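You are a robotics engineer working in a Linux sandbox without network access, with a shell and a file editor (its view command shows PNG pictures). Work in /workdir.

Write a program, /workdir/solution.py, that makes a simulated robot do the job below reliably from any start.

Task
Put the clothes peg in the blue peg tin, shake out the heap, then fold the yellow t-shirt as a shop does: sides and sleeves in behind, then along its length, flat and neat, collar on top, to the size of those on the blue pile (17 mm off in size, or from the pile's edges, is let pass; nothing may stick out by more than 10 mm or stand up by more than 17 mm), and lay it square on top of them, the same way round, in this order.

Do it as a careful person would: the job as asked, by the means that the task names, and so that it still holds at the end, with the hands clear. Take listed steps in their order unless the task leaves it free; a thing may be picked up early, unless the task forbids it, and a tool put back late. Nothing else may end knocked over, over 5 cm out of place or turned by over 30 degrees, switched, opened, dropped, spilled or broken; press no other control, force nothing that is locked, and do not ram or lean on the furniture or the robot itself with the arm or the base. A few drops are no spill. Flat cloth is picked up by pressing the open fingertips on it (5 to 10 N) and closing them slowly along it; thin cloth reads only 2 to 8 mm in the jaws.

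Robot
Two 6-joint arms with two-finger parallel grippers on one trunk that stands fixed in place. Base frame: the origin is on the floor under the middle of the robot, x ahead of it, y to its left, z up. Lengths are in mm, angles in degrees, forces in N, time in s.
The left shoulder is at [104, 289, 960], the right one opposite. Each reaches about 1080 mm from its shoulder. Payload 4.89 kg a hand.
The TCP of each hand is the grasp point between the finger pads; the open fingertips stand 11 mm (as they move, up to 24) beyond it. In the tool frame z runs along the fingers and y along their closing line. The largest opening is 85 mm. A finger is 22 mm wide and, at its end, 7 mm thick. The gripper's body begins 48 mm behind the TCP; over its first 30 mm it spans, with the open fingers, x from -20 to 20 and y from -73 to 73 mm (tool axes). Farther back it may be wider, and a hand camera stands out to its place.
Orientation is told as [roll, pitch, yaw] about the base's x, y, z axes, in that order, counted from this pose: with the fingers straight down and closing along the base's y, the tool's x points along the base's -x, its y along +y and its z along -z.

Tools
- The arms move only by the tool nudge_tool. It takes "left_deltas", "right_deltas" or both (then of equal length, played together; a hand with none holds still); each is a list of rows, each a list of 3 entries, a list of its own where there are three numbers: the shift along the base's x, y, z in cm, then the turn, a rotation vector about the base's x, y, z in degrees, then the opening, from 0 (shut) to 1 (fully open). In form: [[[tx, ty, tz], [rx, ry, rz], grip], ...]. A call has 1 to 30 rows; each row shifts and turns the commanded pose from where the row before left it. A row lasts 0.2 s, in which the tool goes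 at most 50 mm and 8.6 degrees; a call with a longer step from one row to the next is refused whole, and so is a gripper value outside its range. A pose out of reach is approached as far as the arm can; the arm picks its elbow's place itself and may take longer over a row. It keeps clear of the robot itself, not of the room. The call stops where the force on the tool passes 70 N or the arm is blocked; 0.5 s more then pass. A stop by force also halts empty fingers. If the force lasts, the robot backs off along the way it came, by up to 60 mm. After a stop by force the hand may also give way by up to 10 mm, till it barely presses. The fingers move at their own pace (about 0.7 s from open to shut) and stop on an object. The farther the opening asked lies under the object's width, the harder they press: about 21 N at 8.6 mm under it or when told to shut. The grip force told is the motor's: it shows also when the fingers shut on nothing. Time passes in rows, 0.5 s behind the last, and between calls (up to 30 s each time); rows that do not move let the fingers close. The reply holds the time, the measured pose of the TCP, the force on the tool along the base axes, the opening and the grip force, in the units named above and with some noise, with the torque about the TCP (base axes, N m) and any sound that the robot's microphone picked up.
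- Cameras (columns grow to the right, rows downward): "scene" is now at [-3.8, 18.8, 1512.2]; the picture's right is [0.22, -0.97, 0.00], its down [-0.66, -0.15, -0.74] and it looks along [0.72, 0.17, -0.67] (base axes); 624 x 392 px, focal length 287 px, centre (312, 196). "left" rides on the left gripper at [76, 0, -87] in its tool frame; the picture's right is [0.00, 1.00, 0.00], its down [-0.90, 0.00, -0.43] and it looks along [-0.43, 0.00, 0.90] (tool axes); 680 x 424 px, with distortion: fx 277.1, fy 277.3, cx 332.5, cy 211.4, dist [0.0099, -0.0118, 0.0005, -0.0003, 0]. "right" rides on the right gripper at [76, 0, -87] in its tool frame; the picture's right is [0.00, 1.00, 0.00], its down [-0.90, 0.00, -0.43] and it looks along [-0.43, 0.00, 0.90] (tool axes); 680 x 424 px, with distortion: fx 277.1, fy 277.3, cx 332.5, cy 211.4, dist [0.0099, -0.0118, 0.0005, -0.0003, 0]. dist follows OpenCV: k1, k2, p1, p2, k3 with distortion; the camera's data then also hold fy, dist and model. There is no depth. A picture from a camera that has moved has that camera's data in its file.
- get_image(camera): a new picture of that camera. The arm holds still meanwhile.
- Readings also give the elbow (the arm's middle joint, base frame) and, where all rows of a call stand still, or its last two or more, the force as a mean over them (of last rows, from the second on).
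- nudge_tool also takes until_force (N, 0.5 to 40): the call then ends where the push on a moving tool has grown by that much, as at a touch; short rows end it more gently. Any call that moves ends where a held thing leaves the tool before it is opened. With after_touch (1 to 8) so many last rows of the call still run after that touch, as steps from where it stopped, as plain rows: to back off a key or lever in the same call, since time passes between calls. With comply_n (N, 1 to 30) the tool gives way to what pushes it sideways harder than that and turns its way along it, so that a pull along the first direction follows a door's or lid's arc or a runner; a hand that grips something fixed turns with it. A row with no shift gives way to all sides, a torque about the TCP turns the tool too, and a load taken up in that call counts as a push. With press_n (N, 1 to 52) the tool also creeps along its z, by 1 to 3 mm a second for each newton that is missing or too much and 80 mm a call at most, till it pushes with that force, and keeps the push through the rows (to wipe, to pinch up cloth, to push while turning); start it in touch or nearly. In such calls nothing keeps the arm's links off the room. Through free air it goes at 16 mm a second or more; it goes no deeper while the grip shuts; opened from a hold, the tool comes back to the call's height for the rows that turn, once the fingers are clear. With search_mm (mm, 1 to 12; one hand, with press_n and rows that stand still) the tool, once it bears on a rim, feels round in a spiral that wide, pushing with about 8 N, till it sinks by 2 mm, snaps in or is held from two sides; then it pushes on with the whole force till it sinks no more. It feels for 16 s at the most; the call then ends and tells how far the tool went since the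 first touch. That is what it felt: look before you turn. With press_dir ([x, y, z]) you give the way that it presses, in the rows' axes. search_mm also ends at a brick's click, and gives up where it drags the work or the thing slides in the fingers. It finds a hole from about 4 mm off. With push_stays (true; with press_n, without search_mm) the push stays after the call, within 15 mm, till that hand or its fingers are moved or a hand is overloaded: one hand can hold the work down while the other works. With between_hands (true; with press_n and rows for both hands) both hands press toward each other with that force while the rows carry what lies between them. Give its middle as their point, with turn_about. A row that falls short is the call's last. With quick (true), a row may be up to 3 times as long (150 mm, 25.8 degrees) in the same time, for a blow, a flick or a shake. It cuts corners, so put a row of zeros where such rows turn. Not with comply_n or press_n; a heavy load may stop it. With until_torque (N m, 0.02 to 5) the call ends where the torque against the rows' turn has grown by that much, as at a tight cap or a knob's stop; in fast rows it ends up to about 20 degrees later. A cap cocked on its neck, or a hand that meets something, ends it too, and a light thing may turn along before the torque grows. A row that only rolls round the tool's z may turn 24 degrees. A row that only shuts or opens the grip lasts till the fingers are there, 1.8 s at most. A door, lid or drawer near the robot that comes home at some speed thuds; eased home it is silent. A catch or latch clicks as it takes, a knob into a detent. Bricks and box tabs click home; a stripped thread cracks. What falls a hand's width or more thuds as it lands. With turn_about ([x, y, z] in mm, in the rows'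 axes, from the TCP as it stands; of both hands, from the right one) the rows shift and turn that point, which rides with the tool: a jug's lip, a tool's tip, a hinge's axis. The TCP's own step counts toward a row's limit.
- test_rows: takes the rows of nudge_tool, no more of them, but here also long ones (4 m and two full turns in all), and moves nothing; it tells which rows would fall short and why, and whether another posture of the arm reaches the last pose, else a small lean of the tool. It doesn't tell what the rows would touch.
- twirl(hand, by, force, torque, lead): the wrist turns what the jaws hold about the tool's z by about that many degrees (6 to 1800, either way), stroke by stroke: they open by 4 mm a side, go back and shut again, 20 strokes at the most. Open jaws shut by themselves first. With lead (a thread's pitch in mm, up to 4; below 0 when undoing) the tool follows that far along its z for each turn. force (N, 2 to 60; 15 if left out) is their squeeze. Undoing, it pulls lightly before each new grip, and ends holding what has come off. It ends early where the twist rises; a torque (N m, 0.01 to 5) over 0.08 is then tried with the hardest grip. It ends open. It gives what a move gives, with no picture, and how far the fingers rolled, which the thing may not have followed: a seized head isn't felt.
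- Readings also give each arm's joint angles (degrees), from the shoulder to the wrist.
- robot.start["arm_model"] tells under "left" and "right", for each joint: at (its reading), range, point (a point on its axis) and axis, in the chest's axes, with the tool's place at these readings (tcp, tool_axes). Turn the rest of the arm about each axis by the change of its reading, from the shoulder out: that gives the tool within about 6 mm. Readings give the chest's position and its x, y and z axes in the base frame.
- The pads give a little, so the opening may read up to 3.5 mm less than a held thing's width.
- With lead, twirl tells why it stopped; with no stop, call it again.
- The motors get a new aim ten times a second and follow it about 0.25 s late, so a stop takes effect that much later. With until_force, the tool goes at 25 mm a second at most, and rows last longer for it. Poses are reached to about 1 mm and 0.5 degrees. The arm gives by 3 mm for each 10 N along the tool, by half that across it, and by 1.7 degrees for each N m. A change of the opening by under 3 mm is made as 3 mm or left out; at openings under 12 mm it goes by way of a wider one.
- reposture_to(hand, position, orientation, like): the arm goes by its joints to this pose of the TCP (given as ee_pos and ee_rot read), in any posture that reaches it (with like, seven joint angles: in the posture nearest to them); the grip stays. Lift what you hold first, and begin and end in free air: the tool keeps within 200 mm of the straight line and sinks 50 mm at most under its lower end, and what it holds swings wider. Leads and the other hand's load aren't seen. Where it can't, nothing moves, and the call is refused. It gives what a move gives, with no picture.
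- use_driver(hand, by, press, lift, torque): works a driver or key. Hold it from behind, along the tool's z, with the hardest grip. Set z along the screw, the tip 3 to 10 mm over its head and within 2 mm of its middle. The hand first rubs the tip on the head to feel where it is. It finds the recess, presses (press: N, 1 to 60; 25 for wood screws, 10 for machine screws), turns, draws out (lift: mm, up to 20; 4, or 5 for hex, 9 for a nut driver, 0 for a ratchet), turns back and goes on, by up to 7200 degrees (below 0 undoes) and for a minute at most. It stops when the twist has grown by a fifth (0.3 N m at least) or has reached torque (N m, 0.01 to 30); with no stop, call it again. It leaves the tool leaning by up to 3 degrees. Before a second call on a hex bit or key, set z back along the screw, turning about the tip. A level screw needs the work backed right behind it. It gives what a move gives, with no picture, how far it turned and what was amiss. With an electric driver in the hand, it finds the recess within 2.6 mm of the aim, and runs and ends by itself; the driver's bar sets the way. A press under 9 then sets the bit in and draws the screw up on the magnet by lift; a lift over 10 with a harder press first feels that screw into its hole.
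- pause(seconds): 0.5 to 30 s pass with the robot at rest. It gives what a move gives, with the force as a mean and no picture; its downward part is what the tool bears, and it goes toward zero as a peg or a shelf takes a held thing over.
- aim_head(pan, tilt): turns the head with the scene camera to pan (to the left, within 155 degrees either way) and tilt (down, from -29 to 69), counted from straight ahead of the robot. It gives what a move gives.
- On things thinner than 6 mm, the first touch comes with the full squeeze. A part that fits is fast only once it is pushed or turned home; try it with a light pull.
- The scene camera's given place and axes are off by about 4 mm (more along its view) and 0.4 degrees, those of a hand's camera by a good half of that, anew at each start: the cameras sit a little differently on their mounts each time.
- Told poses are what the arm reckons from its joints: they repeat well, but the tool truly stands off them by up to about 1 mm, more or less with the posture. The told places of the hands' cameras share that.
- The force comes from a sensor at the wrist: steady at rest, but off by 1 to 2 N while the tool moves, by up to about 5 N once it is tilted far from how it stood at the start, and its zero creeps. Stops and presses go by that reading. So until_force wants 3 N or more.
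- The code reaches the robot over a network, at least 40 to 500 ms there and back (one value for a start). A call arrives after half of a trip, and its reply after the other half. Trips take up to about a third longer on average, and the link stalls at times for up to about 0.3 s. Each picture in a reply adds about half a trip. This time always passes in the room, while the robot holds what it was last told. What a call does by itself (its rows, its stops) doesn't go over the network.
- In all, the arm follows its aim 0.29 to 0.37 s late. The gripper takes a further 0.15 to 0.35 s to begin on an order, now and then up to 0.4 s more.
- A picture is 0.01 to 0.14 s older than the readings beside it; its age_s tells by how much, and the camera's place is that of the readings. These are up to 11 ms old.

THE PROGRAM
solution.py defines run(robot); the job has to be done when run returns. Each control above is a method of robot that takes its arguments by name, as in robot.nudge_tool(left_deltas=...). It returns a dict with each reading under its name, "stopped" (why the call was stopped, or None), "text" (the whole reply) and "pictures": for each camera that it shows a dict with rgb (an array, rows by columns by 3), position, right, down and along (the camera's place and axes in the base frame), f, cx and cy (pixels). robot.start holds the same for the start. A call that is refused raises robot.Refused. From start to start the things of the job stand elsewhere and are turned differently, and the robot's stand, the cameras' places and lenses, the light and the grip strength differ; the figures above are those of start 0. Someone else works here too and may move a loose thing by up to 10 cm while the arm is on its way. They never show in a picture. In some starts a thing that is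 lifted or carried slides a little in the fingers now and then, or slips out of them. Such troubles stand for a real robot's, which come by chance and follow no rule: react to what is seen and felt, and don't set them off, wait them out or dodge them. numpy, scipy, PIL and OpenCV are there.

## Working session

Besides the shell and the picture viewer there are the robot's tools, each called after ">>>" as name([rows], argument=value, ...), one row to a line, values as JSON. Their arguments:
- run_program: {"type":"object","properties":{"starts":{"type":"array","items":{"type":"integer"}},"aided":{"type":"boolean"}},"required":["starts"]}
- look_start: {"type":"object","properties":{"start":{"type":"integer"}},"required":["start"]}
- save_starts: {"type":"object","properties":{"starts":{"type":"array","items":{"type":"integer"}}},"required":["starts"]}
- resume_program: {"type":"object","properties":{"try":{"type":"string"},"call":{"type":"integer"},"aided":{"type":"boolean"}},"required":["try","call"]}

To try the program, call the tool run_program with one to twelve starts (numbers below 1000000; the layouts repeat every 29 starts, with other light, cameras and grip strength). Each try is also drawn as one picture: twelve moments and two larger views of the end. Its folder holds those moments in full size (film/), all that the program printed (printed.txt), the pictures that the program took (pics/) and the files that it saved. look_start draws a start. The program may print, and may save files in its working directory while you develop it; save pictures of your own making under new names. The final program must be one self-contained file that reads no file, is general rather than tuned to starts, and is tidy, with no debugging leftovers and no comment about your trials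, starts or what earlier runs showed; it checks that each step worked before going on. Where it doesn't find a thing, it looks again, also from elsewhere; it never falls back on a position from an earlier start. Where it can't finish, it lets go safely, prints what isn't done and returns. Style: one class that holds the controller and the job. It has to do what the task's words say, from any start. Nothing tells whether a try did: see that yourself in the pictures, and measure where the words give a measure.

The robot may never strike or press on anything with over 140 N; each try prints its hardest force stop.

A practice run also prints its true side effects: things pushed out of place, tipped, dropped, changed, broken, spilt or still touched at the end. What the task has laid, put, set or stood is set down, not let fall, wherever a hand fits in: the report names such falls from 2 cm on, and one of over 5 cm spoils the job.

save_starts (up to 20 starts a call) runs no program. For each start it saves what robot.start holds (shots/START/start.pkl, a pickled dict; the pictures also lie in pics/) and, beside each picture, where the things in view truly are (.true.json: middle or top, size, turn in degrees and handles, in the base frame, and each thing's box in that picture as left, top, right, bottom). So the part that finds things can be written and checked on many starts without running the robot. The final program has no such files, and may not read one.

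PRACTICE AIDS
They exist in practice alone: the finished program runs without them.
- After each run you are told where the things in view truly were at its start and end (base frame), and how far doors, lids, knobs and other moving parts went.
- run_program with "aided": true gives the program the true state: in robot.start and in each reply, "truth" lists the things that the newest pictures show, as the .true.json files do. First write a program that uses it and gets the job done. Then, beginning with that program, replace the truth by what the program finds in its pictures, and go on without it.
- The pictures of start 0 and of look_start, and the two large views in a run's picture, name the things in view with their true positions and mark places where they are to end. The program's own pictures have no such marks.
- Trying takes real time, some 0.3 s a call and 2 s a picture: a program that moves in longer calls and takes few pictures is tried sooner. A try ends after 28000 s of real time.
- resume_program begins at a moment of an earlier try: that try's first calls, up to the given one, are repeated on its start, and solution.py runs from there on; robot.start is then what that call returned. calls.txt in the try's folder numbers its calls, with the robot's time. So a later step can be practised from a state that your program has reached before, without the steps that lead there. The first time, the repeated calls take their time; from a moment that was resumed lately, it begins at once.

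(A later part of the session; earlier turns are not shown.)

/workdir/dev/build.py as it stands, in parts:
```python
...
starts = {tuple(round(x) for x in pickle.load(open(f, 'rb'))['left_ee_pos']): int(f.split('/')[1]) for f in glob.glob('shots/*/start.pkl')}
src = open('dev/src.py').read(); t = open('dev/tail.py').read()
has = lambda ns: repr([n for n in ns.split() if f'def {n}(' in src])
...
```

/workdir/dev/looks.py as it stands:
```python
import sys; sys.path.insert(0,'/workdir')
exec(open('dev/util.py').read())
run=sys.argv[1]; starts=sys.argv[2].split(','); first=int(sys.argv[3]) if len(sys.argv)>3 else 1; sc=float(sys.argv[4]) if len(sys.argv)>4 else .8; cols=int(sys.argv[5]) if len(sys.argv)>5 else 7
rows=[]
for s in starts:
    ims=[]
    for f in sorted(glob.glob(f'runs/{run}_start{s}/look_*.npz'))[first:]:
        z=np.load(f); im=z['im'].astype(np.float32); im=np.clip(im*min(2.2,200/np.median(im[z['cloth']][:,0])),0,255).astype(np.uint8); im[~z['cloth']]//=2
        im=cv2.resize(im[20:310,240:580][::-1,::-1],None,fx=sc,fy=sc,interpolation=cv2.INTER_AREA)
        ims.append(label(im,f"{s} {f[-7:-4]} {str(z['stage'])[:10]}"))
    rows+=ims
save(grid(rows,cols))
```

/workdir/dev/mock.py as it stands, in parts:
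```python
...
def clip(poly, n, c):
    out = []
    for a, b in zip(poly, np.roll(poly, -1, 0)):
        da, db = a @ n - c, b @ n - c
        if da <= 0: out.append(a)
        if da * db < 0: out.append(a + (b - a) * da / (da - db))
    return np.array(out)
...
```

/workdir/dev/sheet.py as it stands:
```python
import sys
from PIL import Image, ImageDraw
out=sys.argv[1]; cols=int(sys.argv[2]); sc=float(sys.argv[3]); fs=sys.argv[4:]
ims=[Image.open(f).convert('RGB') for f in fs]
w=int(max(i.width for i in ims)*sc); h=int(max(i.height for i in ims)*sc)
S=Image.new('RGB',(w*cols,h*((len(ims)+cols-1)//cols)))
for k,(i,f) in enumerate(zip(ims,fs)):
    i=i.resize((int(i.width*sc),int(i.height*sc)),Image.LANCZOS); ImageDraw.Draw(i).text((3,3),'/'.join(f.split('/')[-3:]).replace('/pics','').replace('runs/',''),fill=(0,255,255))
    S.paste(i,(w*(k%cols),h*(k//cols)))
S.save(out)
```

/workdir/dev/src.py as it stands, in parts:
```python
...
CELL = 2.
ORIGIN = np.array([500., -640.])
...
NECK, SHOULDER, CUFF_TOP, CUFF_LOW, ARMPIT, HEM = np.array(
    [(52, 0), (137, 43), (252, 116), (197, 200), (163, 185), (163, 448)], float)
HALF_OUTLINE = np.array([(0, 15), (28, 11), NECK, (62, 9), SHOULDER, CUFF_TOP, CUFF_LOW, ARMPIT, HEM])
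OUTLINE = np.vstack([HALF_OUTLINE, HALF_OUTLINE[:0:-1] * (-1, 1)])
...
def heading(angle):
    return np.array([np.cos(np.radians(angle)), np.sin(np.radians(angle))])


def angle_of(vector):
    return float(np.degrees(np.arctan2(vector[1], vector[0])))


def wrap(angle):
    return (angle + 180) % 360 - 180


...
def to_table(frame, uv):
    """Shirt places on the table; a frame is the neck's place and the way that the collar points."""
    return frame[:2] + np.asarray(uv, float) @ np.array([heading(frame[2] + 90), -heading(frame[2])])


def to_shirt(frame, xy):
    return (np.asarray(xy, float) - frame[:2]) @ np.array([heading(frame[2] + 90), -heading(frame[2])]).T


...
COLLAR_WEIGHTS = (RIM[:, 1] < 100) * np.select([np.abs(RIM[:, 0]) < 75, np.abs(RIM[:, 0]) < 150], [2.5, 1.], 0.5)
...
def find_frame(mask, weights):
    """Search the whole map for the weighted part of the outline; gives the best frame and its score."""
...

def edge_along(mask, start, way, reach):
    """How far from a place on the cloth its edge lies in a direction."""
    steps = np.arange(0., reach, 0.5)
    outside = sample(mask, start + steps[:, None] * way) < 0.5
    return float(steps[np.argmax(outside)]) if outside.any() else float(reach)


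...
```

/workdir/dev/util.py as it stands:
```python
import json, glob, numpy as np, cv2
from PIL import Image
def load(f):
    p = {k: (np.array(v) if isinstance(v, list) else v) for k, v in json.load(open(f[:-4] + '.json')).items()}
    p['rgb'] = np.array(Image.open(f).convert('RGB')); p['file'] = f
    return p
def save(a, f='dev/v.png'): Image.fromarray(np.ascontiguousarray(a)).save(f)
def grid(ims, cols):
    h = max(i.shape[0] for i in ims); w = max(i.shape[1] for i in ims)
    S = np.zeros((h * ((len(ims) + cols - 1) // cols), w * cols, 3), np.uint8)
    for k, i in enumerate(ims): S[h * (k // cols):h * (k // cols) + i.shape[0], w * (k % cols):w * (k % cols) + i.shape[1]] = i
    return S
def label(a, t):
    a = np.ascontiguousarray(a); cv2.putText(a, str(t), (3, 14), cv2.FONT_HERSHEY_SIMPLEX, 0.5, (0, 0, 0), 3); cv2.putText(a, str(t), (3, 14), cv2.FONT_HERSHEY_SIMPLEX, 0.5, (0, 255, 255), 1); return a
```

```bash
cd /workdir && python dev/looks.py 011 0,5,8,15 1 0.9 5 && grep -E "find_frame|^==|TRUTH|print_faces" runs/011_start0/log.txt | cut -c1-330
```

```text
== stow_peg [] {}
    TRUTH 2 {'camera': 'left'} {'corners': [[709.0, 80.0, 742.0], [878.0, -64.0, 744.0], [908.0, -15.0, 744.0], [759.0, 153.0, 748.0]], 'top_z': 851.0, 'own_corners': [[886.0, 40.0, 741.0], [814.0, 31.0, 741.0], [758.0, 134.0, 741.0], [862.0, -41.0, 741.0]], 'lies_open': 0.21, 'neck': [723.0, 58.0, 745.0]}
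== take_peg [[[819.1, 437.9], 15.75, 69.6, 149.04]] {}
== set_peg_down [[[923.0, 541.0], 91.0, 127.0, 180.0]] {}
== find_pile [] {}
== shake_out ['#'] {}
    TRUTH 25 {'camera': 'scene'} {'corners': [[703.0, 44.0, 945.0], [767.0, 18.0, 1142.0], [859.0, 82.0, 1023.0], [775.0, 152.0, 997.0]], 'top_z': 1409.0, 'own_corners': [[726.0, 50.0, 920.0], [775.0, 44.0, 1068.0], [786.0, 79.0, 1379.0], [832.0, 77.0, 954.0]], 'lies_open': 0.09, 'neck': [737.0, 45.0, 1185.0]}
    TRUTH 26 {'camera': 'right'} {'corners': [[706.0, 37.0, 946.0], [771.0, 18.0, 1142.0], [858.0, 91.0, 1017.0], [769.0, 152.0, 997.0]], 'top_z': 1409.0, 'own_corners': [[728.0, 45.0, 920.0], [778.0, 45.0, 1068.0], [786.0, 79.0, 1379.0], [829.0, 82.0, 955.0]], 'lies_open': 0.1, 'neck': [740.0, 43.0, 1185.0]}
    TRUTH 28 {'camera': 'scene'} {'corners': [[704.0, 39.0, 946.0], [769.0, 18.0, 1142.0], [855.0, 96.0, 1025.0], [769.0, 153.0, 997.0]], 'top_z': 1409.0, 'own_corners': [[726.0, 47.0, 920.0], [776.0, 45.0, 1068.0], [786.0, 79.0, 1379.0], [828.0, 82.0, 954.0]], 'lies_open': 0.1, 'neck': [739.0, 43.0, 1185.0]}
    TRUTH 29 {'camera': 'right'} {'corners': [[705.0, 35.0, 946.0], [772.0, 17.0, 1142.0], [854.0, 99.0, 1025.0], [765.0, 152.0, 997.0]], 'top_z': 1409.0, 'own_corners': [[728.0, 44.0, 920.0], [778.0, 45.0, 1068.0], [786.0, 79.0, 1379.0], [828.0, 84.0, 954.0]], 'lies_open': 0.1, 'neck': [740.0, 42.0, 1185.0]}
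    TRUTH 37 {'camera': 'left'} {'corners': [[601.0, 377.0, 747.0], [577.0, -114.0, 743.0], [882.0, 3.0, 743.0], [795.0, 305.0, 751.0]], 'top_z': 774.0, 'own_corners': [[600.0, -132.0, 749.0], [771.0, 95.0, 761.0], [601.0, 368.0, 747.0], [873.0, 17.0, 741.0]], 'lies_open': 0.68, 'neck': [817.0, 264.0, 744.0]}
    find_frame -> [[815.4, 282.8, 42.7], 0.34]
    find_frame -> [[832.4, 263.9, 36.7], 0.64]
== lay_by_shoulders ['#', [832.4, 263.9, 36.7], np.False_] {}
    TRUTH 46 {'camera': 'scene'} {'corners': [[726.0, -65.0, 825.0], [811.0, -75.0, 1040.0], [853.0, 201.0, 1050.0], [800.0, 260.0, 1034.0]], 'top_z': 1181.0, 'own_corners': [[725.0, -61.0, 805.0], [787.0, 196.0, 792.0], [811.0, 252.0, 1045.0], [833.0, -24.0, 1072.0]], 'lies_open': 0.15, 'neck': [842.0, 99.0, 1162.0]}
    print_faces_head -> False
    TRUTH 50 {'camera': 'left'} {'corners': [[573.0, 332.0, 715.0], [595.0, -12.0, 748.0], [890.0, -18.0, 755.0], [854.0, 355.0, 753.0]], 'top_z': 774.0, 'own_corners': [[573.0, 332.0, 715.0], [854.0, 355.0, 753.0], [902.0, 48.0, 744.0], [634.0, 50.0, 748.0]], 'lies_open': 0.81, 'neck': [757.0, -40.0, 743.0]}
    find_frame -> [[639.3, 360.1, 110.2], 0.27]
    find_frame -> [[569.5, 131.8, 175.6], 0.53]
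== shake_out ['#'] {}
    TRUTH 57 {'camera': 'scene'} {'corners': [[685.0, 31.0, 999.0], [898.0, 53.0, 966.0], [899.0, 75.0, 961.0], [749.0, 142.0, 1065.0]], 'top_z': 1408.0, 'own_corners': [[741.0, 92.0, 1102.0], [788.0, 85.0, 1389.0], [793.0, 90.0, 1095.0], [719.0, 36.0, 910.0]], 'lies_open': 0.13, 'neck': [859.0, 96.0, 992.0]}
    TRUTH 58 {'camera': 'right'} {'corners': [[734.0, 137.0, 1066.0], [681.0, 26.0, 1001.0], [891.0, 65.0, 963.0], [889.0, 87.0, 959.0]], 'top_z': 1408.0, 'own_corners': [[733.0, 85.0, 1104.0], [788.0, 85.0, 1389.0], [785.0, 92.0, 1096.0], [713.0, 34.0, 911.0]], 'lies_open': 0.13, 'neck': [847.0, 104.0, 990.0]}
    TRUTH 60 {'camera': 'scene'} {'corners': [[740.0, 139.0, 1066.0], [683.0, 28.0, 1000.0], [894.0, 62.0, 964.0], [893.0, 84.0, 960.0]], 'top_z': 1408.0, 'own_corners': [[736.0, 87.0, 1104.0], [788.0, 85.0, 1389.0], [788.0, 91.0, 1096.0], [716.0, 36.0, 910.0]], 'lies_open': 0.13, 'neck': [851.0, 102.0, 991.0]}
    TRUTH 61 {'camera': 'right'} {'corners': [[739.0, 139.0, 1066.0], [681.0, 27.0, 1001.0], [891.0, 60.0, 963.0], [891.0, 83.0, 959.0]], 'top_z': 1408.0, 'own_corners': [[734.0, 87.0, 1104.0], [788.0, 85.0, 1389.0], [786.0, 90.0, 1095.0], [713.0, 34.0, 911.0]], 'lies_open': 0.13, 'neck': [850.0, 102.0, 990.0]}
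    TRUTH 70 {'camera': 'left'} {'corners': [[611.0, -87.0, 755.0], [778.0, -38.0, 749.0], [901.0, 257.0, 743.0], [603.0, 401.0, 750.0]], 'top_z': 767.0, 'own_corners': [[733.0, 173.0, 743.0], [616.0, 404.0, 748.0], [900.0, 246.0, 743.0], [636.0, -63.0, 761.0]], 'lies_open': 0.68, 'neck': [805.0, 10.0, 742.0]}
    find_frame -> [[817.3, 3.9, -42.2], 0.37]
    find_frame -> [[818.1, 4.1, -43.6], 0.88]
== lay_by_shoulders ['#', [818.1, 4.1, -43.6], np.False_] {}
    TRUTH 79 {'camera': 'scene'} {'corners': [[798.0, 245.0, 1041.0], [786.0, -73.0, 1043.0], [831.0, -67.0, 1023.0], [849.0, 241.0, 1026.0]], 'top_z': 1184.0, 'own_corners': [[785.0, -8.0, 787.0], [809.0, 250.0, 793.0], [797.0, 215.0, 1057.0], [786.0, -73.0, 1043.0]], 'lies_open': 0.12, 'neck': [831.0, 80.0, 1163.0]}
    print_faces_head -> False
    TRUTH 83 {'camera': 'left'} {'corners': [[599.0, -4.0, 751.0], [870.0, -29.0, 757.0], [919.0, 337.0, 752.0], [618.0, 360.0, 748.0]], 'top_z': 772.0, 'own_corners': [[630.0, 357.0, 747.0], [919.0, 337.0, 752.0], [851.0, 83.0, 768.0], [586.0, 79.0, 714.0]], 'lies_open': 0.8, 'neck': [741.0, -59.0, 742.0]}
    find_frame -> [[758.0, -96.5, -93.2], 0.4]
    find_frame -> [[743.8, -67.1, -92.0], 0.72]
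== lay_by_shoulders ['#', [743.8, -67.1, -92.0], np.False_] {}
    TRUTH 92 {'camera': 'scene'} {'corners': [[794.0, 245.0, 1101.0], [802.0, -38.0, 1165.0], [882.0, -26.0, 827.0], [814.0, 247.0, 1057.0]], 'top_z': 1183.0, 'own_corners': [[843.0, 149.0, 816.0], [882.0, -26.0, 827.0], [850.0, 13.0, 1111.0], [801.0, 253.0, 1066.0]], 'lies_open': 0.14, 'neck': [779.0, 91.0, 1131.0]}
    print_faces_head -> True
    TRUTH 96 {'camera': 'left'} {'corners': [[624.0, 34.0, 746.0], [927.0, -23.0, 744.0], [981.0, 364.0, 754.0], [722.0, 386.0, 757.0]], 'top_z': 771.0, 'own_corners': [[915.0, -19.0, 745.0], [624.0, 34.0, 746.0], [734.0, 283.0, 766.0], [1008.0, 258.0, 744.0]], 'lies_open': 0.81, 'neck': [852.0, 402.0, 742.0]}
    find_frame -> [[846.7, 449.4, 80.0], 0.36]
    find_frame -> [[856.7, 413.9, 84.5], 0.74]
== lay_by_shoulders ['#', [856.7, 413.9, 84.5], np.False_] {}
```

View /workdir/dev/v.png

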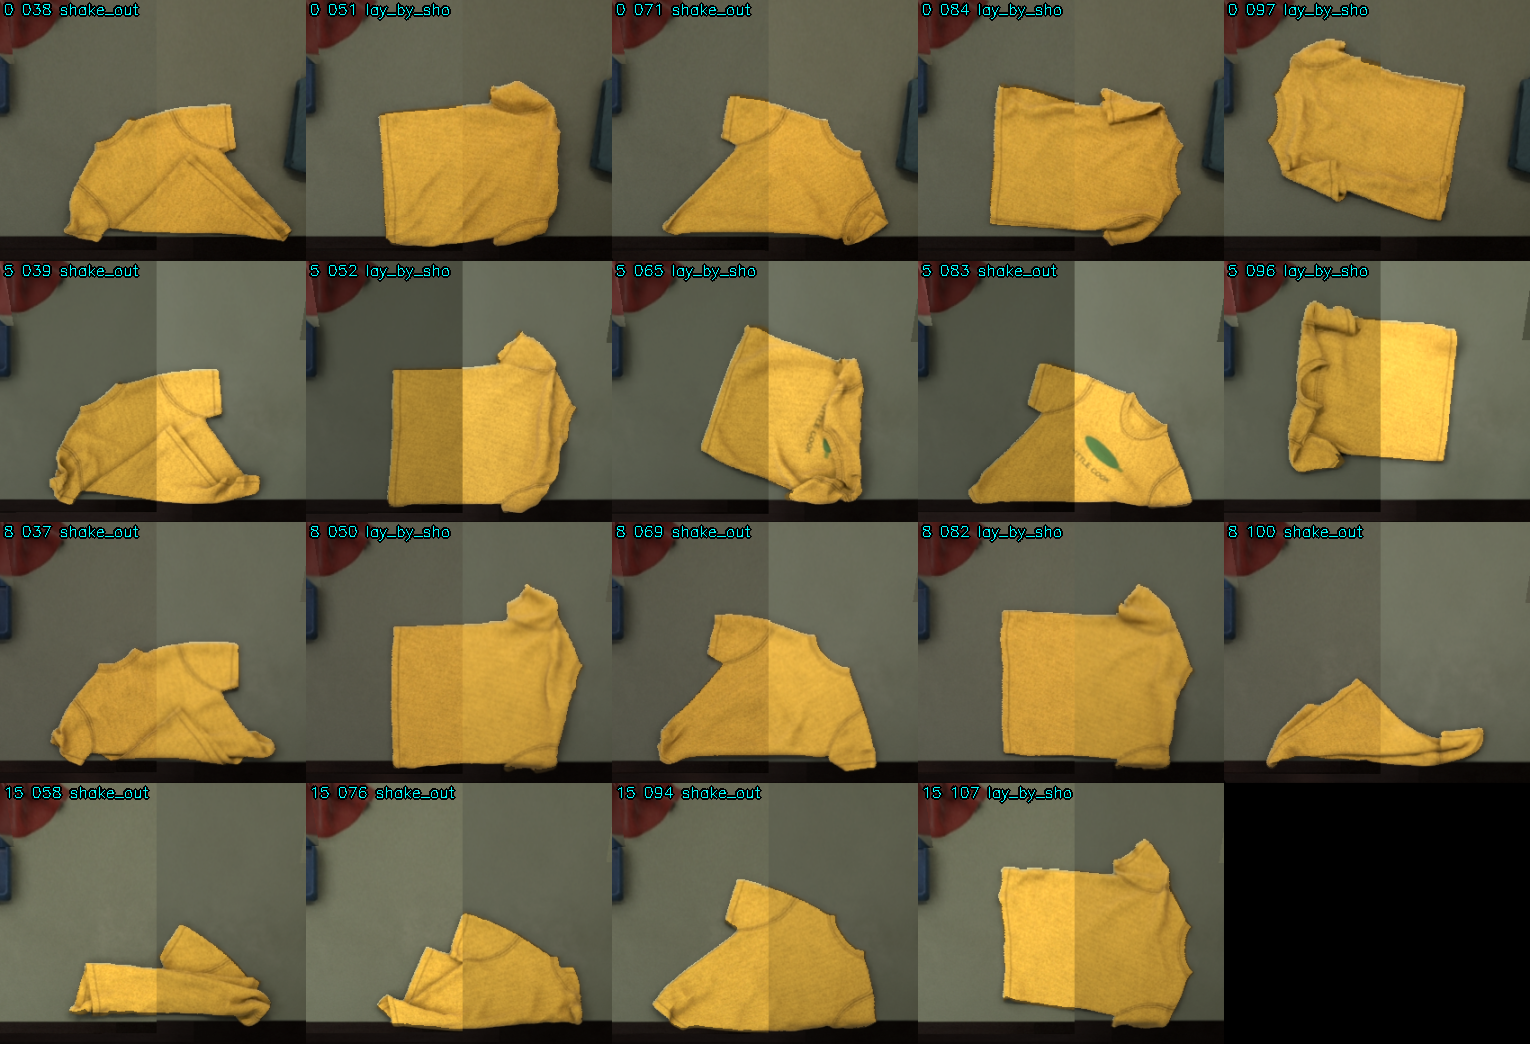

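```bash
cd /workdir && cat > dev/t4.py <<'E'
import sys; sys.path.insert(0,'/workdir')
exec(open('dev/src.py').read()); exec(open('dev/util.py').read())
ims=[]
for f in ['011_start15/look_107','011_start0/look_097','011_start0/look_084','011_start0/look_071','011_start15/look_094','011_start5/look_083']:
    z=np.load('runs/'+f+'.npz'); cloth=z['cloth']
    frame,score=find_frame(cloth,COLLAR_WEIGHTS)
    U,V=np.meshgrid(np.arange(-280,281.),np.arange(-40,480.))
    xy=to_table(frame,np.dstack([U,V])); idx=((xy-ORIGIN)/CELL).astype(np.float32)
    im=cv2.remap(z['im'],idx[...,1],idx[...,0],cv2.INTER_CUBIC)
    im=np.clip(im*(200/np.median(z['im'][cloth][:,0])),0,255).astype(np.uint8)
    cv2.polylines(im,[np.round(OUTLINE+(280,40)).astype(np.int32)],True,(0,0,255),1)
    ims.append(label(im,f+' %.2f'%score))
    print(f,np.round(frame,1),round(score,2),'len',[edge_along(cloth,to_table(frame,(u,200)),-heading(frame[2]),300)+200 for u in (-120,-60,0,60,120)],
      'wid',[sum(edge_along(cloth,to_table(frame,(0,v)),s*heading(frame[2]+90),300) for s in (1,-1)) for v in (260,300,340,380,400)])
save(grid(ims,3))
E
python dev/t4.py
```

```text
011_start15/look_107 [748.6 -88.1 -88.3] 0.85 len [263.5, 417.5, 417.5, 413.5, 422.0] wid [304.5, 306.5, 302.5, 296.5, 293.5]
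011_start0/look_097 [856.7 413.9  84.5] 0.74 len [339.5, 421.5, 415.5, 413.0, 408.5] wid [294.0, 300.0, 304.5, 308.0, 286.0]
011_start0/look_084 [743.8 -67.1 -92. ] 0.72 len [422.5, 420.5, 418.5, 420.5, 418.5] wid [284.5, 292.5, 303.0, 306.5, 305.0]
011_start0/look_071 [818.1   4.1 -43.6] 0.88 len [200.0, 243.0, 297.0, 354.5, 419.5] wid [195.0, 0.0, 0.0, 0.0, 0.0]
011_start15/look_094 [783.2  -8.9 -51.5] 0.88 len [200.0, 272.0, 338.0, 404.0, 437.5] wid [231.5, 200.0, 0.0, 0.0, 0.0]
011_start5/look_083 [792.4   1.9 -45. ] 0.78 len [200.0, 236.5, 293.5, 353.5, 419.5] wid [197.0, 0.0, 0.0, 0.0, 0.0]
```

View /workdir/dev/v.png

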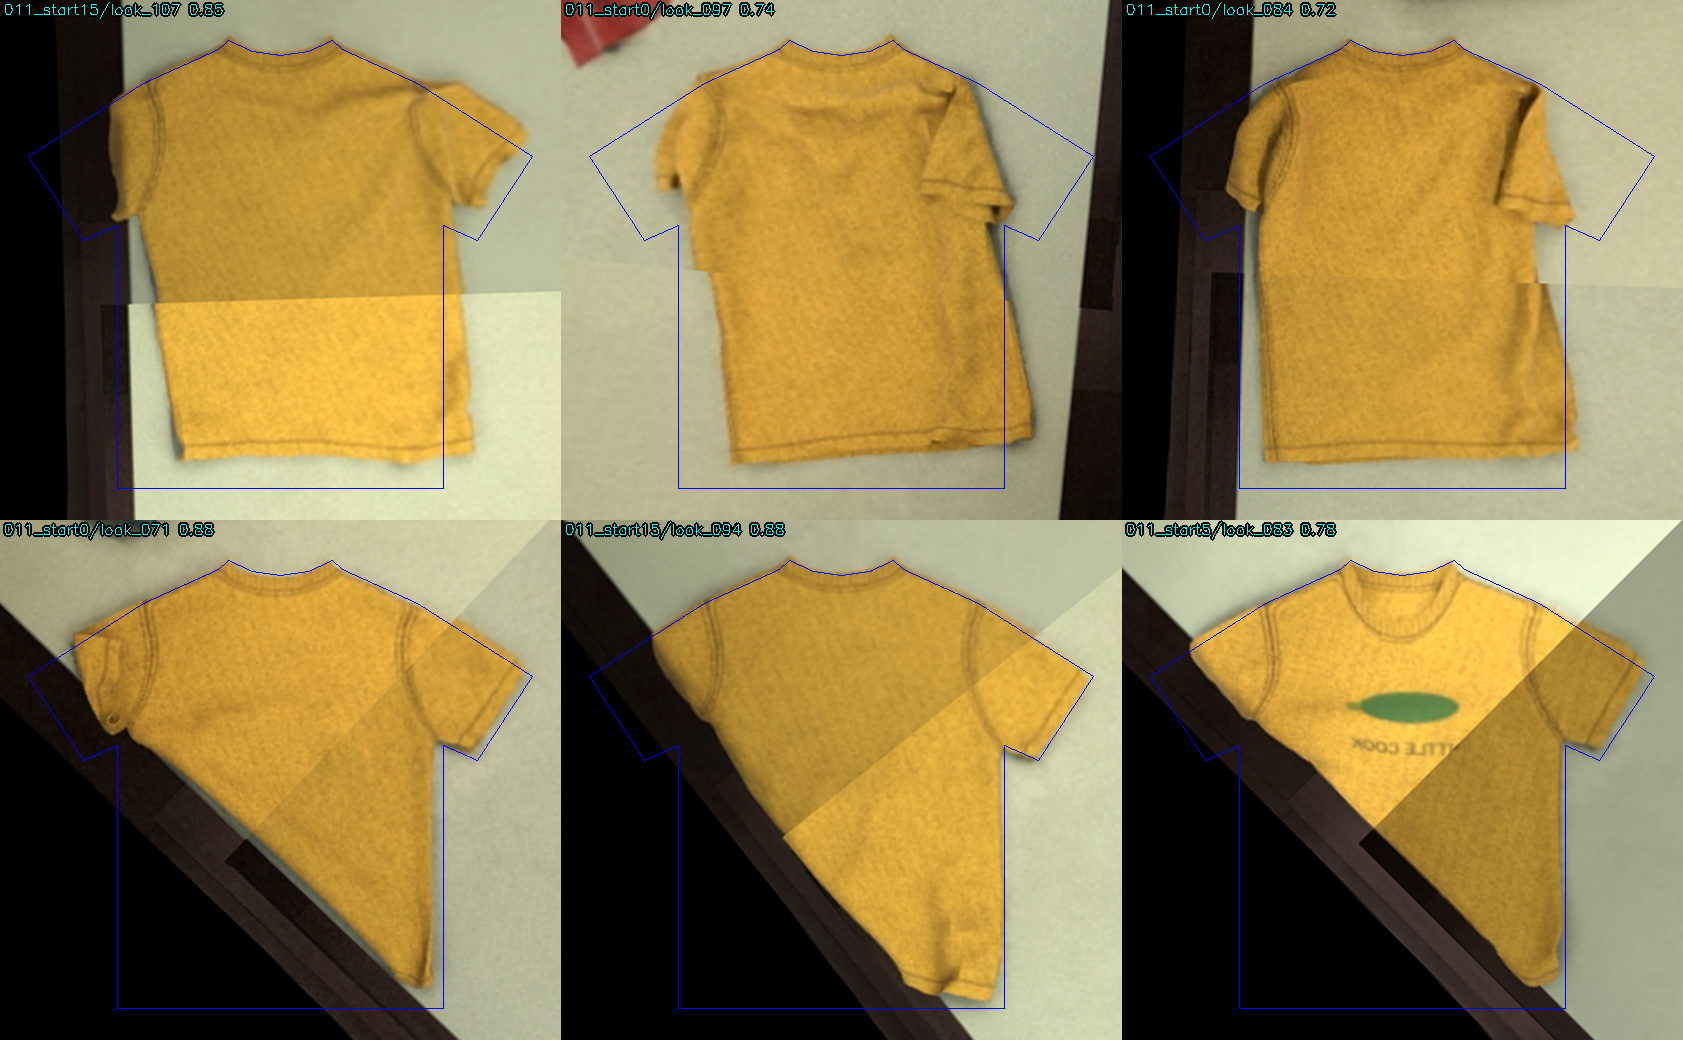

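```bash
cd /workdir && python dev/looks.py 011 1,2,3,6,7,11,12,21 0 0.62 8 && for s in 6 7 12 21; do echo "--- $s"; grep -vE "TRUTH|^    see|^  File|^    [a-z_]+\(|Traceback|\^\^" runs/011_start$s/log.txt | tail -9 | cut -c1-250; done
```

```text
--- 6
    self.stage = name; say('==', name, short(a), short(k)); return f(self, *a, **k)
    self.pinch(self.choose_pinch({holder: (*place, self.table + 2)}, {holder: across}, strictness=0.2))
    self.move({hand: [{}, {}, dict(grip=0.)] for hand in poses}, press_n=7.)
    return self.send(*self.plan(ways, step), **options)
    try: return super().send(poses, grips, **k)
    raise RuntimeError('a move was cut short: %s' % (self.reading['stopped'] or 'out of reach'))
RuntimeError: a move was cut short: stopped in row 3 (right hand): the held thing left the tool; the commanded pose is now the measured one

pile [[847.2, -305.6, 18.4], 180.62, 217.3]
--- 7
    try: d.run()
    cloth, frame = self.spread()
    self.lay_by_shoulders(cloth, frame, face_up)
    self.stage = name; say('==', name, short(a), short(k)); return f(self, *a, **k)
    self.pinch(self.choose_pinch(places, dict.fromkeys(HANDS, frame[2]), spin, strictness=0.4))
    raise RuntimeError('a pinch caught no cloth')
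RuntimeError: a pinch caught no cloth

pile [[785.3, -241.7, -24.9], 180.15, 216.63]
--- 12
    self.shake_out(cloth)
    self.stage = name; say('==', name, short(a), short(k)); return f(self, *a, **k)
    self.move({holder: [dict(by=130 * UP), dict(at=self.HANG, **self.sideways(holder))]})
    return self.send(*self.plan(ways, step), **options)
    try: return super().send(poses, grips, **k)
    raise RuntimeError('something slipped out of the fingers')
RuntimeError: something slipped out of the fingers

pile [[837.5, -223.2, -9.9], 177.48, 213.38]
--- 21
    try: d.run()
    cloth, frame = self.spread()
    self.lay_by_shoulders(cloth, frame, face_up)
    self.stage = name; say('==', name, short(a), short(k)); return f(self, *a, **k)
    self.pinch(self.choose_pinch(places, dict.fromkeys(HANDS, frame[2]), spin, strictness=0.4))
    raise RuntimeError('a pinch caught no cloth')
RuntimeError: a pinch caught no cloth

pile [[855.1, -357.8, 26.0], 181.3, 212.64]
```

View /workdir/dev/v.png

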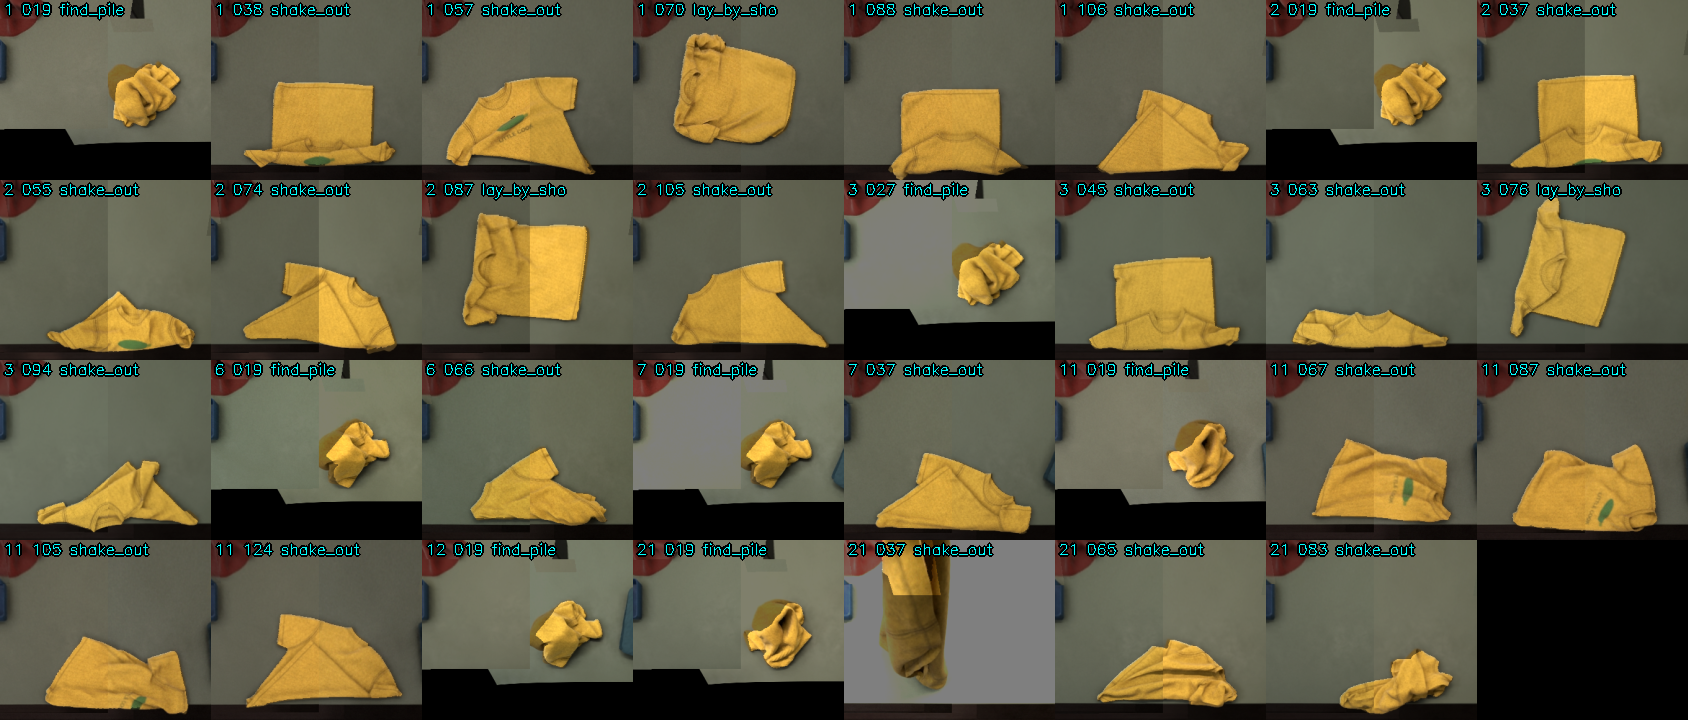

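```bash
cd /workdir && python - <<'E'
import re,glob,numpy as np
for s in [0,1,2,3,5,6,7,8,11,12,15,21]:
    out=[]
    for l in open(f'runs/011_start{s}/log.txt'):
        if l.startswith('== shake_out'): out.append('| SO')
        if l.startswith('== lay_by'): out.append('| SH')
        m=re.match(r'n=(\d+) .*rows=\[(\d+)\] \[\] stop=\w+ L (\[.*?\]) F\[.*?\] o=([\d.]+) R (\[.*?\]) F\[.*?\] o=([\d.]+)',l)
        if m and float(m[4])<12 and float(m[6])<12: out.append('%s:L=%d(%s,%s)'%(m[1],np.linalg.norm(np.subtract(eval(m[3]),eval(m[5]))),m[4],m[6]))
    print(s,' '.join(out))
E
grep -vE "TRUTH" runs/011_start7/log.txt | grep -B3 -A1 "press_n" | tail -5 | cut -c1-300; ls runs/011_start21/pics/*.png | xargs -n1 basename | tr '\n' ' '; python dev/sheet.py dev/v.png 3 0.8 runs/011_start21/pics/04[0-9]_*.png runs/011_start21/pics/05[0-3]_*.png
```

```text
0 | SO 30:L=445(2.7,2.4) | SH | SO 62:L=462(4.5,2.7) | SH | SH | SH
1 | SO 30:L=446(3.1,2.5) | SO 49:L=459(2.5,2.8) | SH | SO 81:L=427(3.9,2.5) | SO 99:L=429(2.5,3.6) | SO
2 | SO 30:L=435(2.9,3.2) | SO 48:L=459(2.5,3.2) | SO 66:L=479(2.1,2.5) | SH | SO 98:L=445(2.5,2.1) | SH
3 | SO 38:L=440(2.8,2.8) | SO 56:L=463(6.0,3.6) | SH | SO 87:L=461(2.4,3.2) | SH
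5 | SO 32:L=438(2.1,2.4) | SH | SH | SO 76:L=456(3.9,3.3) | SH | SO
6 | SO 30:L=269(4.3,4.0) 39:L=360(4.0,4.0) 48:L=333(4.0,4.0) 57:L=358(4.0,4.0) | SO
7 | SO 30:L=480(2.9,2.6) | SH
8 | SO 30:L=451(2.0,2.4) | SH | SO 61:L=452(3.2,1.6) | SH | SO 93:L=479(2.4,4.0) | SH
11 | SO 30:L=300(5.6,2.3) 39:L=344(5.6,3.3) 48:L=342(2.3,3.3) 57:L=377(2.3,2.6) | SO 78:L=445(2.6,2.3) | SO 98:L=426(4.0,3.3) | SO 116:L=452(2.6,2.3) | SH
12 | SO
15 | SO 30:L=293(5.2,2.4) 39:L=332(5.2,3.6) 48:L=354(2.4,3.6) | SO 69:L=434(2.0,4.0) | SO 87:L=446(3.2,3.2) | SH | SH
21 | SO 30:L=403(4.1,2.4) | SO 48:L=377(4.1,3.6) 57:L=388(1.9,3.6) | SO 76:L=412(3.1,4.3) | SH
== lay_by_shoulders ['#', [715.1, 10.4, -45.7], np.False_] {}
    choose_pinch -> {'left': [770.0, 161.8, 741.0, 44.3, 0.0, 0.0], 'right': [549.7, -27.7, 741.0, 44.3, 0.0, 0.0]}
n=38 t=71.0 real=691 rows=[11, 11] [] stop=None L [770.3, 161.0, 766.5] F[-0.3, -0.4, 1.6] o=34.6 R [548.6, -28.8, 765.5] F[0.2, -0.6, 0.2] o=33.6 
n=39 t=77.1 real=806 rows=[3, 3] ['press_n'] stop=None L [770.6, 161.9, 766.7] F[-1.2, 0.4, 7.1] o=3.8 R [548.3, -29.0, 705.2] F[-0.3, -0.4, 0.6] o=0.0 
Traceback (most recent call last):
000_left.png 000_right.png 000_scene.png 002_left.png 004_left.png 016_left.png 019_right.png 022_left.png 023_right.png 032_scene.png 033_left.png 035_scene.png 036_left.png 046_left.png 047_right.png 056_scene.png 057_right.png 059_scene.png 060_right.png 067_scene.png 068_left.png 070_scene.png 071_left.png 082_left.png 083_right.png 091_scene.png 092_right.png 094_scene.png 095_right.png 104_left.png 105_right.png Traceback (most recent call last):
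  File "/workdir/dev/sheet.py", line 4, in <module>
    ims=[Image.open(f).convert('RGB') for f in fs]
         ~~~~~~~~~~^^^
    fp = builtins.open(filename, "rb")
FileNotFoundError: [Errno 2] No such file or directory: 'runs/011_start21/pics/05[0-3]_*.png'
```

View /workdir/dev/v.png

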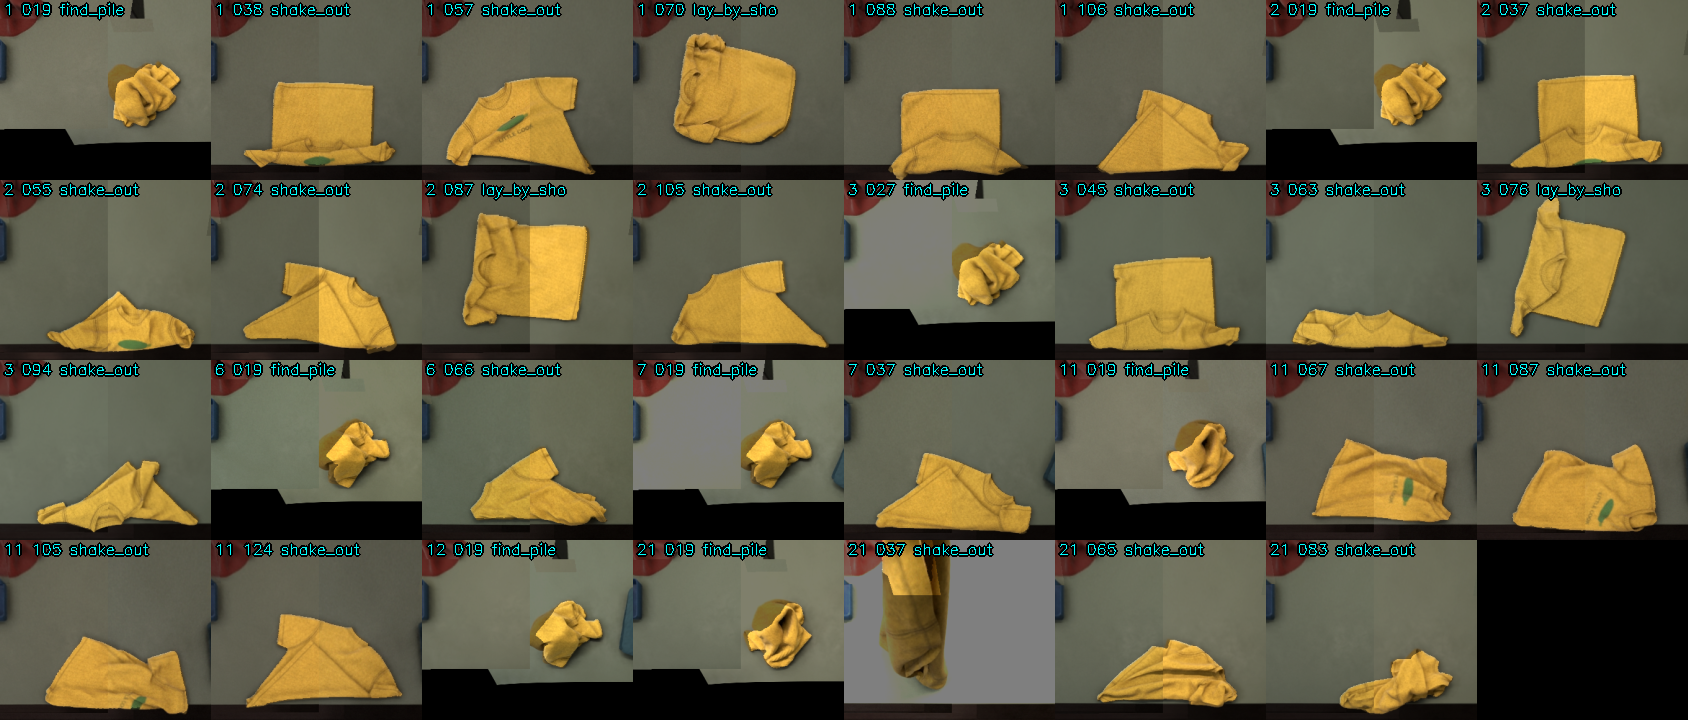

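```bash
cd /workdir && python dev/sheet.py dev/v.png 3 0.8 runs/011_start21/pics/046_left.png runs/011_start21/pics/047_right.png runs/011_start21/pics/035_scene.png runs/011_start21/film/*0[34]*.png; ls runs/011_start21/film; grep -E "^n=(3[0-9]) " runs/011_start21/log.txt | cut -c1-220
```

```text
00_0s.png
01_17s.png
02_35s.png
03_43s.png
04_64s.png
05_86s.png
06_88s.png
07_104s.png
08_121s.png
09_146s.png
10_159s.png
11_184s.png
n=30 t=50.1 real=316 rows=[6] [] stop=None L [787.9, 87.5, 991.1] F[1.1, -0.6, -1.2] o=4.1 R [762.3, 63.0, 1392.8] F[-0.8, -1.0, -1.8] o=2.4 
n=31 t=52.7 real=358 rows=[9, 9] [] stop=None L [838.5, 374.3, 1102.4] F[1.0, -8.1, -1.7] o=4.1 R [837.1, -73.6, 1100.8] F[-0.7, 5.7, 0.5] o=2.4 
n=32 t=53.6 real=371 rows=[1, 1] [] stop=None L [838.9, 379.5, 1101.8] F[0.8, -10.0, -2.0] o=4.1 R [837.1, -78.7, 1100.3] F[-1.2, 8.2, 0.5] o=2.4 
n=33 t=58.4 real=443 rows=[20, 20] ['quick'] stop=None L [838.8, 370.3, 1103.3] F[1.0, -5.3, -1.2] o=4.1 R [836.9, -69.8, 1102.1] F[-0.4, 3.9, -0.2] o=2.4 
n=34 t=64.2 real=515 rows=[22, 22] [] stop=None L [611.8, 360.5, 783.5] F[-0.4, -1.1, 0.1] o=37.9 R [611.1, -62.6, 782.7] F[-0.2, -0.3, 0.1] o=38.4 
n=35 t=66.7 real=547 rows=[9, 9] [] stop=None L [693.6, 310.2, 1133.6] F[0.3, -0.4, -0.7] o=84.7 R [656.6, 28.9, 1132.2] F[-0.4, -0.7, -0.4] o=85.2 
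n=38 t=70.7 real=586 rows=[12] [] stop=None L [693.7, 310.0, 1133.5] F[0.7, -0.7, -1.3] o=84.7 R [558.8, -149.9, 979.9] F[-1.1, -0.9, -1.2] o=85.2 
n=39 t=73.9 real=624 rows=[12] [] stop=None L [965.9, 224.4, 767.8] F[-0.2, -0.3, -0.3] o=34.1 R [560.0, -150.6, 979.4] F[-1.1, -1.3, -1.4] o=85.2 
```

View /workdir/dev/v.png

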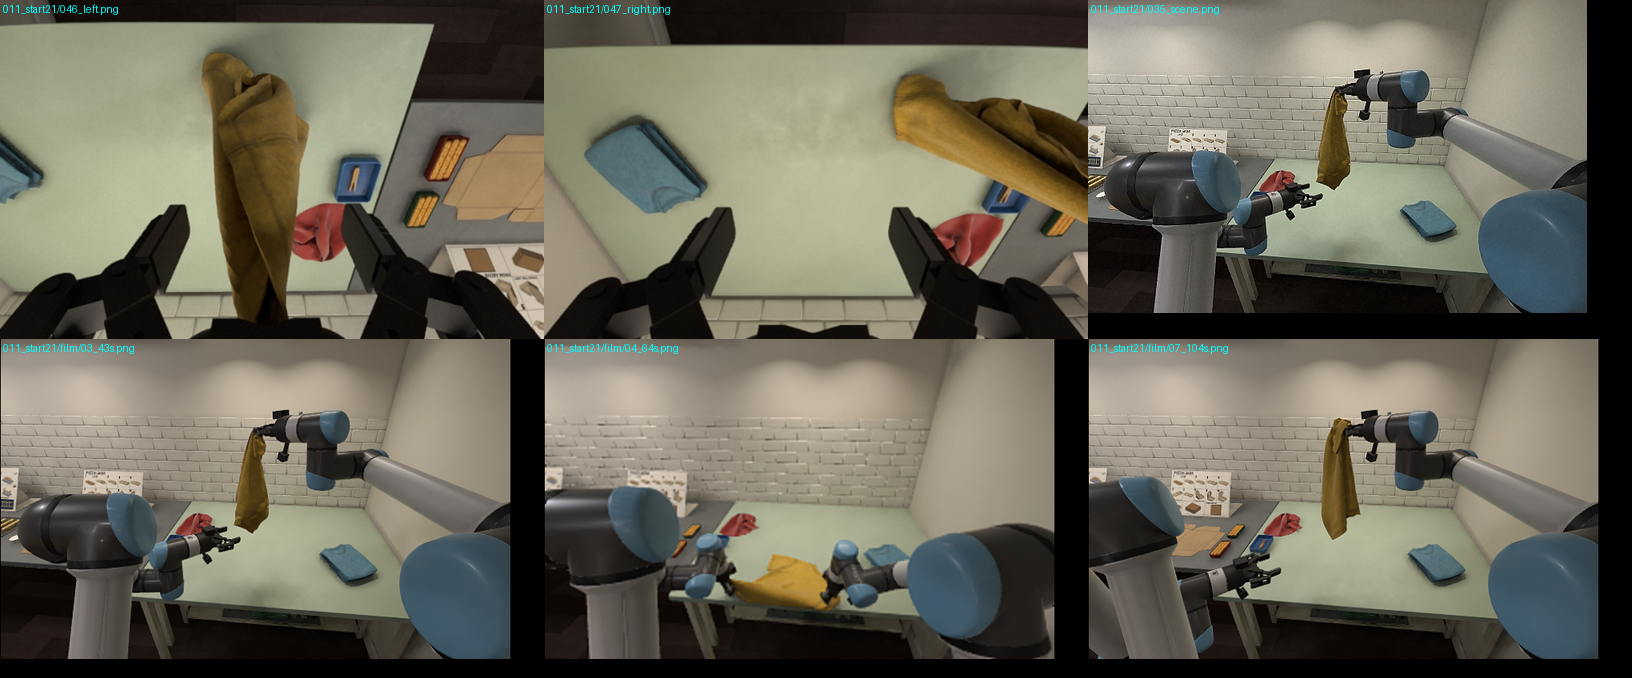

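```bash
cd /workdir && cp dev/src.py dev/src_v1.py && python - <<'E'
s=open('dev/src.py').read()
s=s.replace("[(52, 0), (137, 43), (252, 116), (197, 200), (163, 185), (163, 448)]","[(52, 0), (137, 42), (251, 113), (196, 197), (157, 182), (154, 422)]")
s=s.replace('''def edge_along(''','''def find_hem(mask):
    """The corners of the edge that looks most like the hem, anticlockwise round the cloth, and its misfit."""
    smooth = cv2.resize(cv2.GaussianBlur(mask.astype(np.float32), (0, 0), 0.8), None, fx=2, fy=2) > 0.5
    border = max(cv2.findContours(smooth.astype(np.uint8), cv2.RETR_EXTERNAL, cv2.CHAIN_APPROX_NONE)[0], key=len)
    border = ndimage.gaussian_filter1d(ORIGIN + CELL / 2 * (border[:, 0, ::-1] - 0.5), 2, axis=0, mode='wrap')
    run = np.cumsum(np.linalg.norm(border - np.roll(border, 1, 0), axis=1))
    border = np.c_[tuple(np.interp(np.arange(0, run[-1], 2.), run, column) for column in border.T)]
    before, after = border - np.roll(border, 12, 0), np.roll(border, -12, 0) - border
    bend = wrap(np.degrees(np.arctan2(after[:, 1], after[:, 0]) - np.arctan2(before[:, 1], before[:, 0])))
    corners = np.flatnonzero((bend > 40) & (bend == ndimage.maximum_filter1d(bend, 15, mode='wrap')))
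    best = None, np.inf
    for first in corners:
        ahead = np.roll(border, -first, 0)
        for count in (corners - first) % len(border):
            chord = np.linalg.norm(ahead[count] - ahead[0])
            if not 245 < chord < 330 or 2 * count > 1.25 * chord or len(border) < count + 100:
                continue
            local = to_shirt(np.array([*ahead[0], angle_of(ahead[count] - ahead[0]) - 90]), ahead)
            sides = np.concatenate([local[-45:, 0], local[count:count + 45, 0] - chord])
            misfit = local[:count, 1].std() + np.abs(sides).mean() / 3 + abs(chord - 2 * HEM[0]) / 12
            if misfit < best[1]:
                best = ahead[[0, count]], float(misfit)
    return best


def edge_along(''')
open('dev/src.py','w').write(s)
E
cat > dev/t5.py <<'E'
import sys,re; sys.path.insert(0,'/workdir')
exec(open('dev/src.py').read()); exec(open('dev/util.py').read())
ims=[]
for f in sorted(glob.glob('runs/%s_start*/look_*.npz'%sys.argv[1])):
    z=np.load(f); cloth=z['cloth']
    if str(z['stage'])=='find_pile': continue
    frame,score=find_frame(cloth,COLLAR_WEIGHTS); hem,mis=find_hem(cloth)
    im=z['im'].astype(np.float32); im=np.clip(im*min(2.2,200/np.median(im[cloth][:,0])),0,255).astype(np.uint8); im[~cloth]//=2
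    px=lambda p: np.round((np.asarray(p)-ORIGIN)/CELL)[...,::-1].astype(np.int32)
    if score>.45: cv2.polylines(im,[px(to_table(frame,np.vstack([HALF_OUTLINE[4:0:-1]*(-1,1),HALF_OUTLINE[:5]])))],False,(0,0,255),2)
    if hem is not None: cv2.line(im,px(hem[0]),px(hem[1]),(255,0,0),2); cv2.circle(im,px(hem[0]),5,(255,0,0),2)
    im=cv2.resize(im[20:310,240:580][::-1,::-1],None,fx=.55,fy=.55,interpolation=cv2.INTER_AREA)
    ims.append(label(im,'%s/%s c%.2f h%.1f'%(re.search(r'start(\d+)',f)[1],f[-7:-4],score,mis)))
save(grid(ims,9))
E
python dev/t5.py 011
```

```text
(no output)
```

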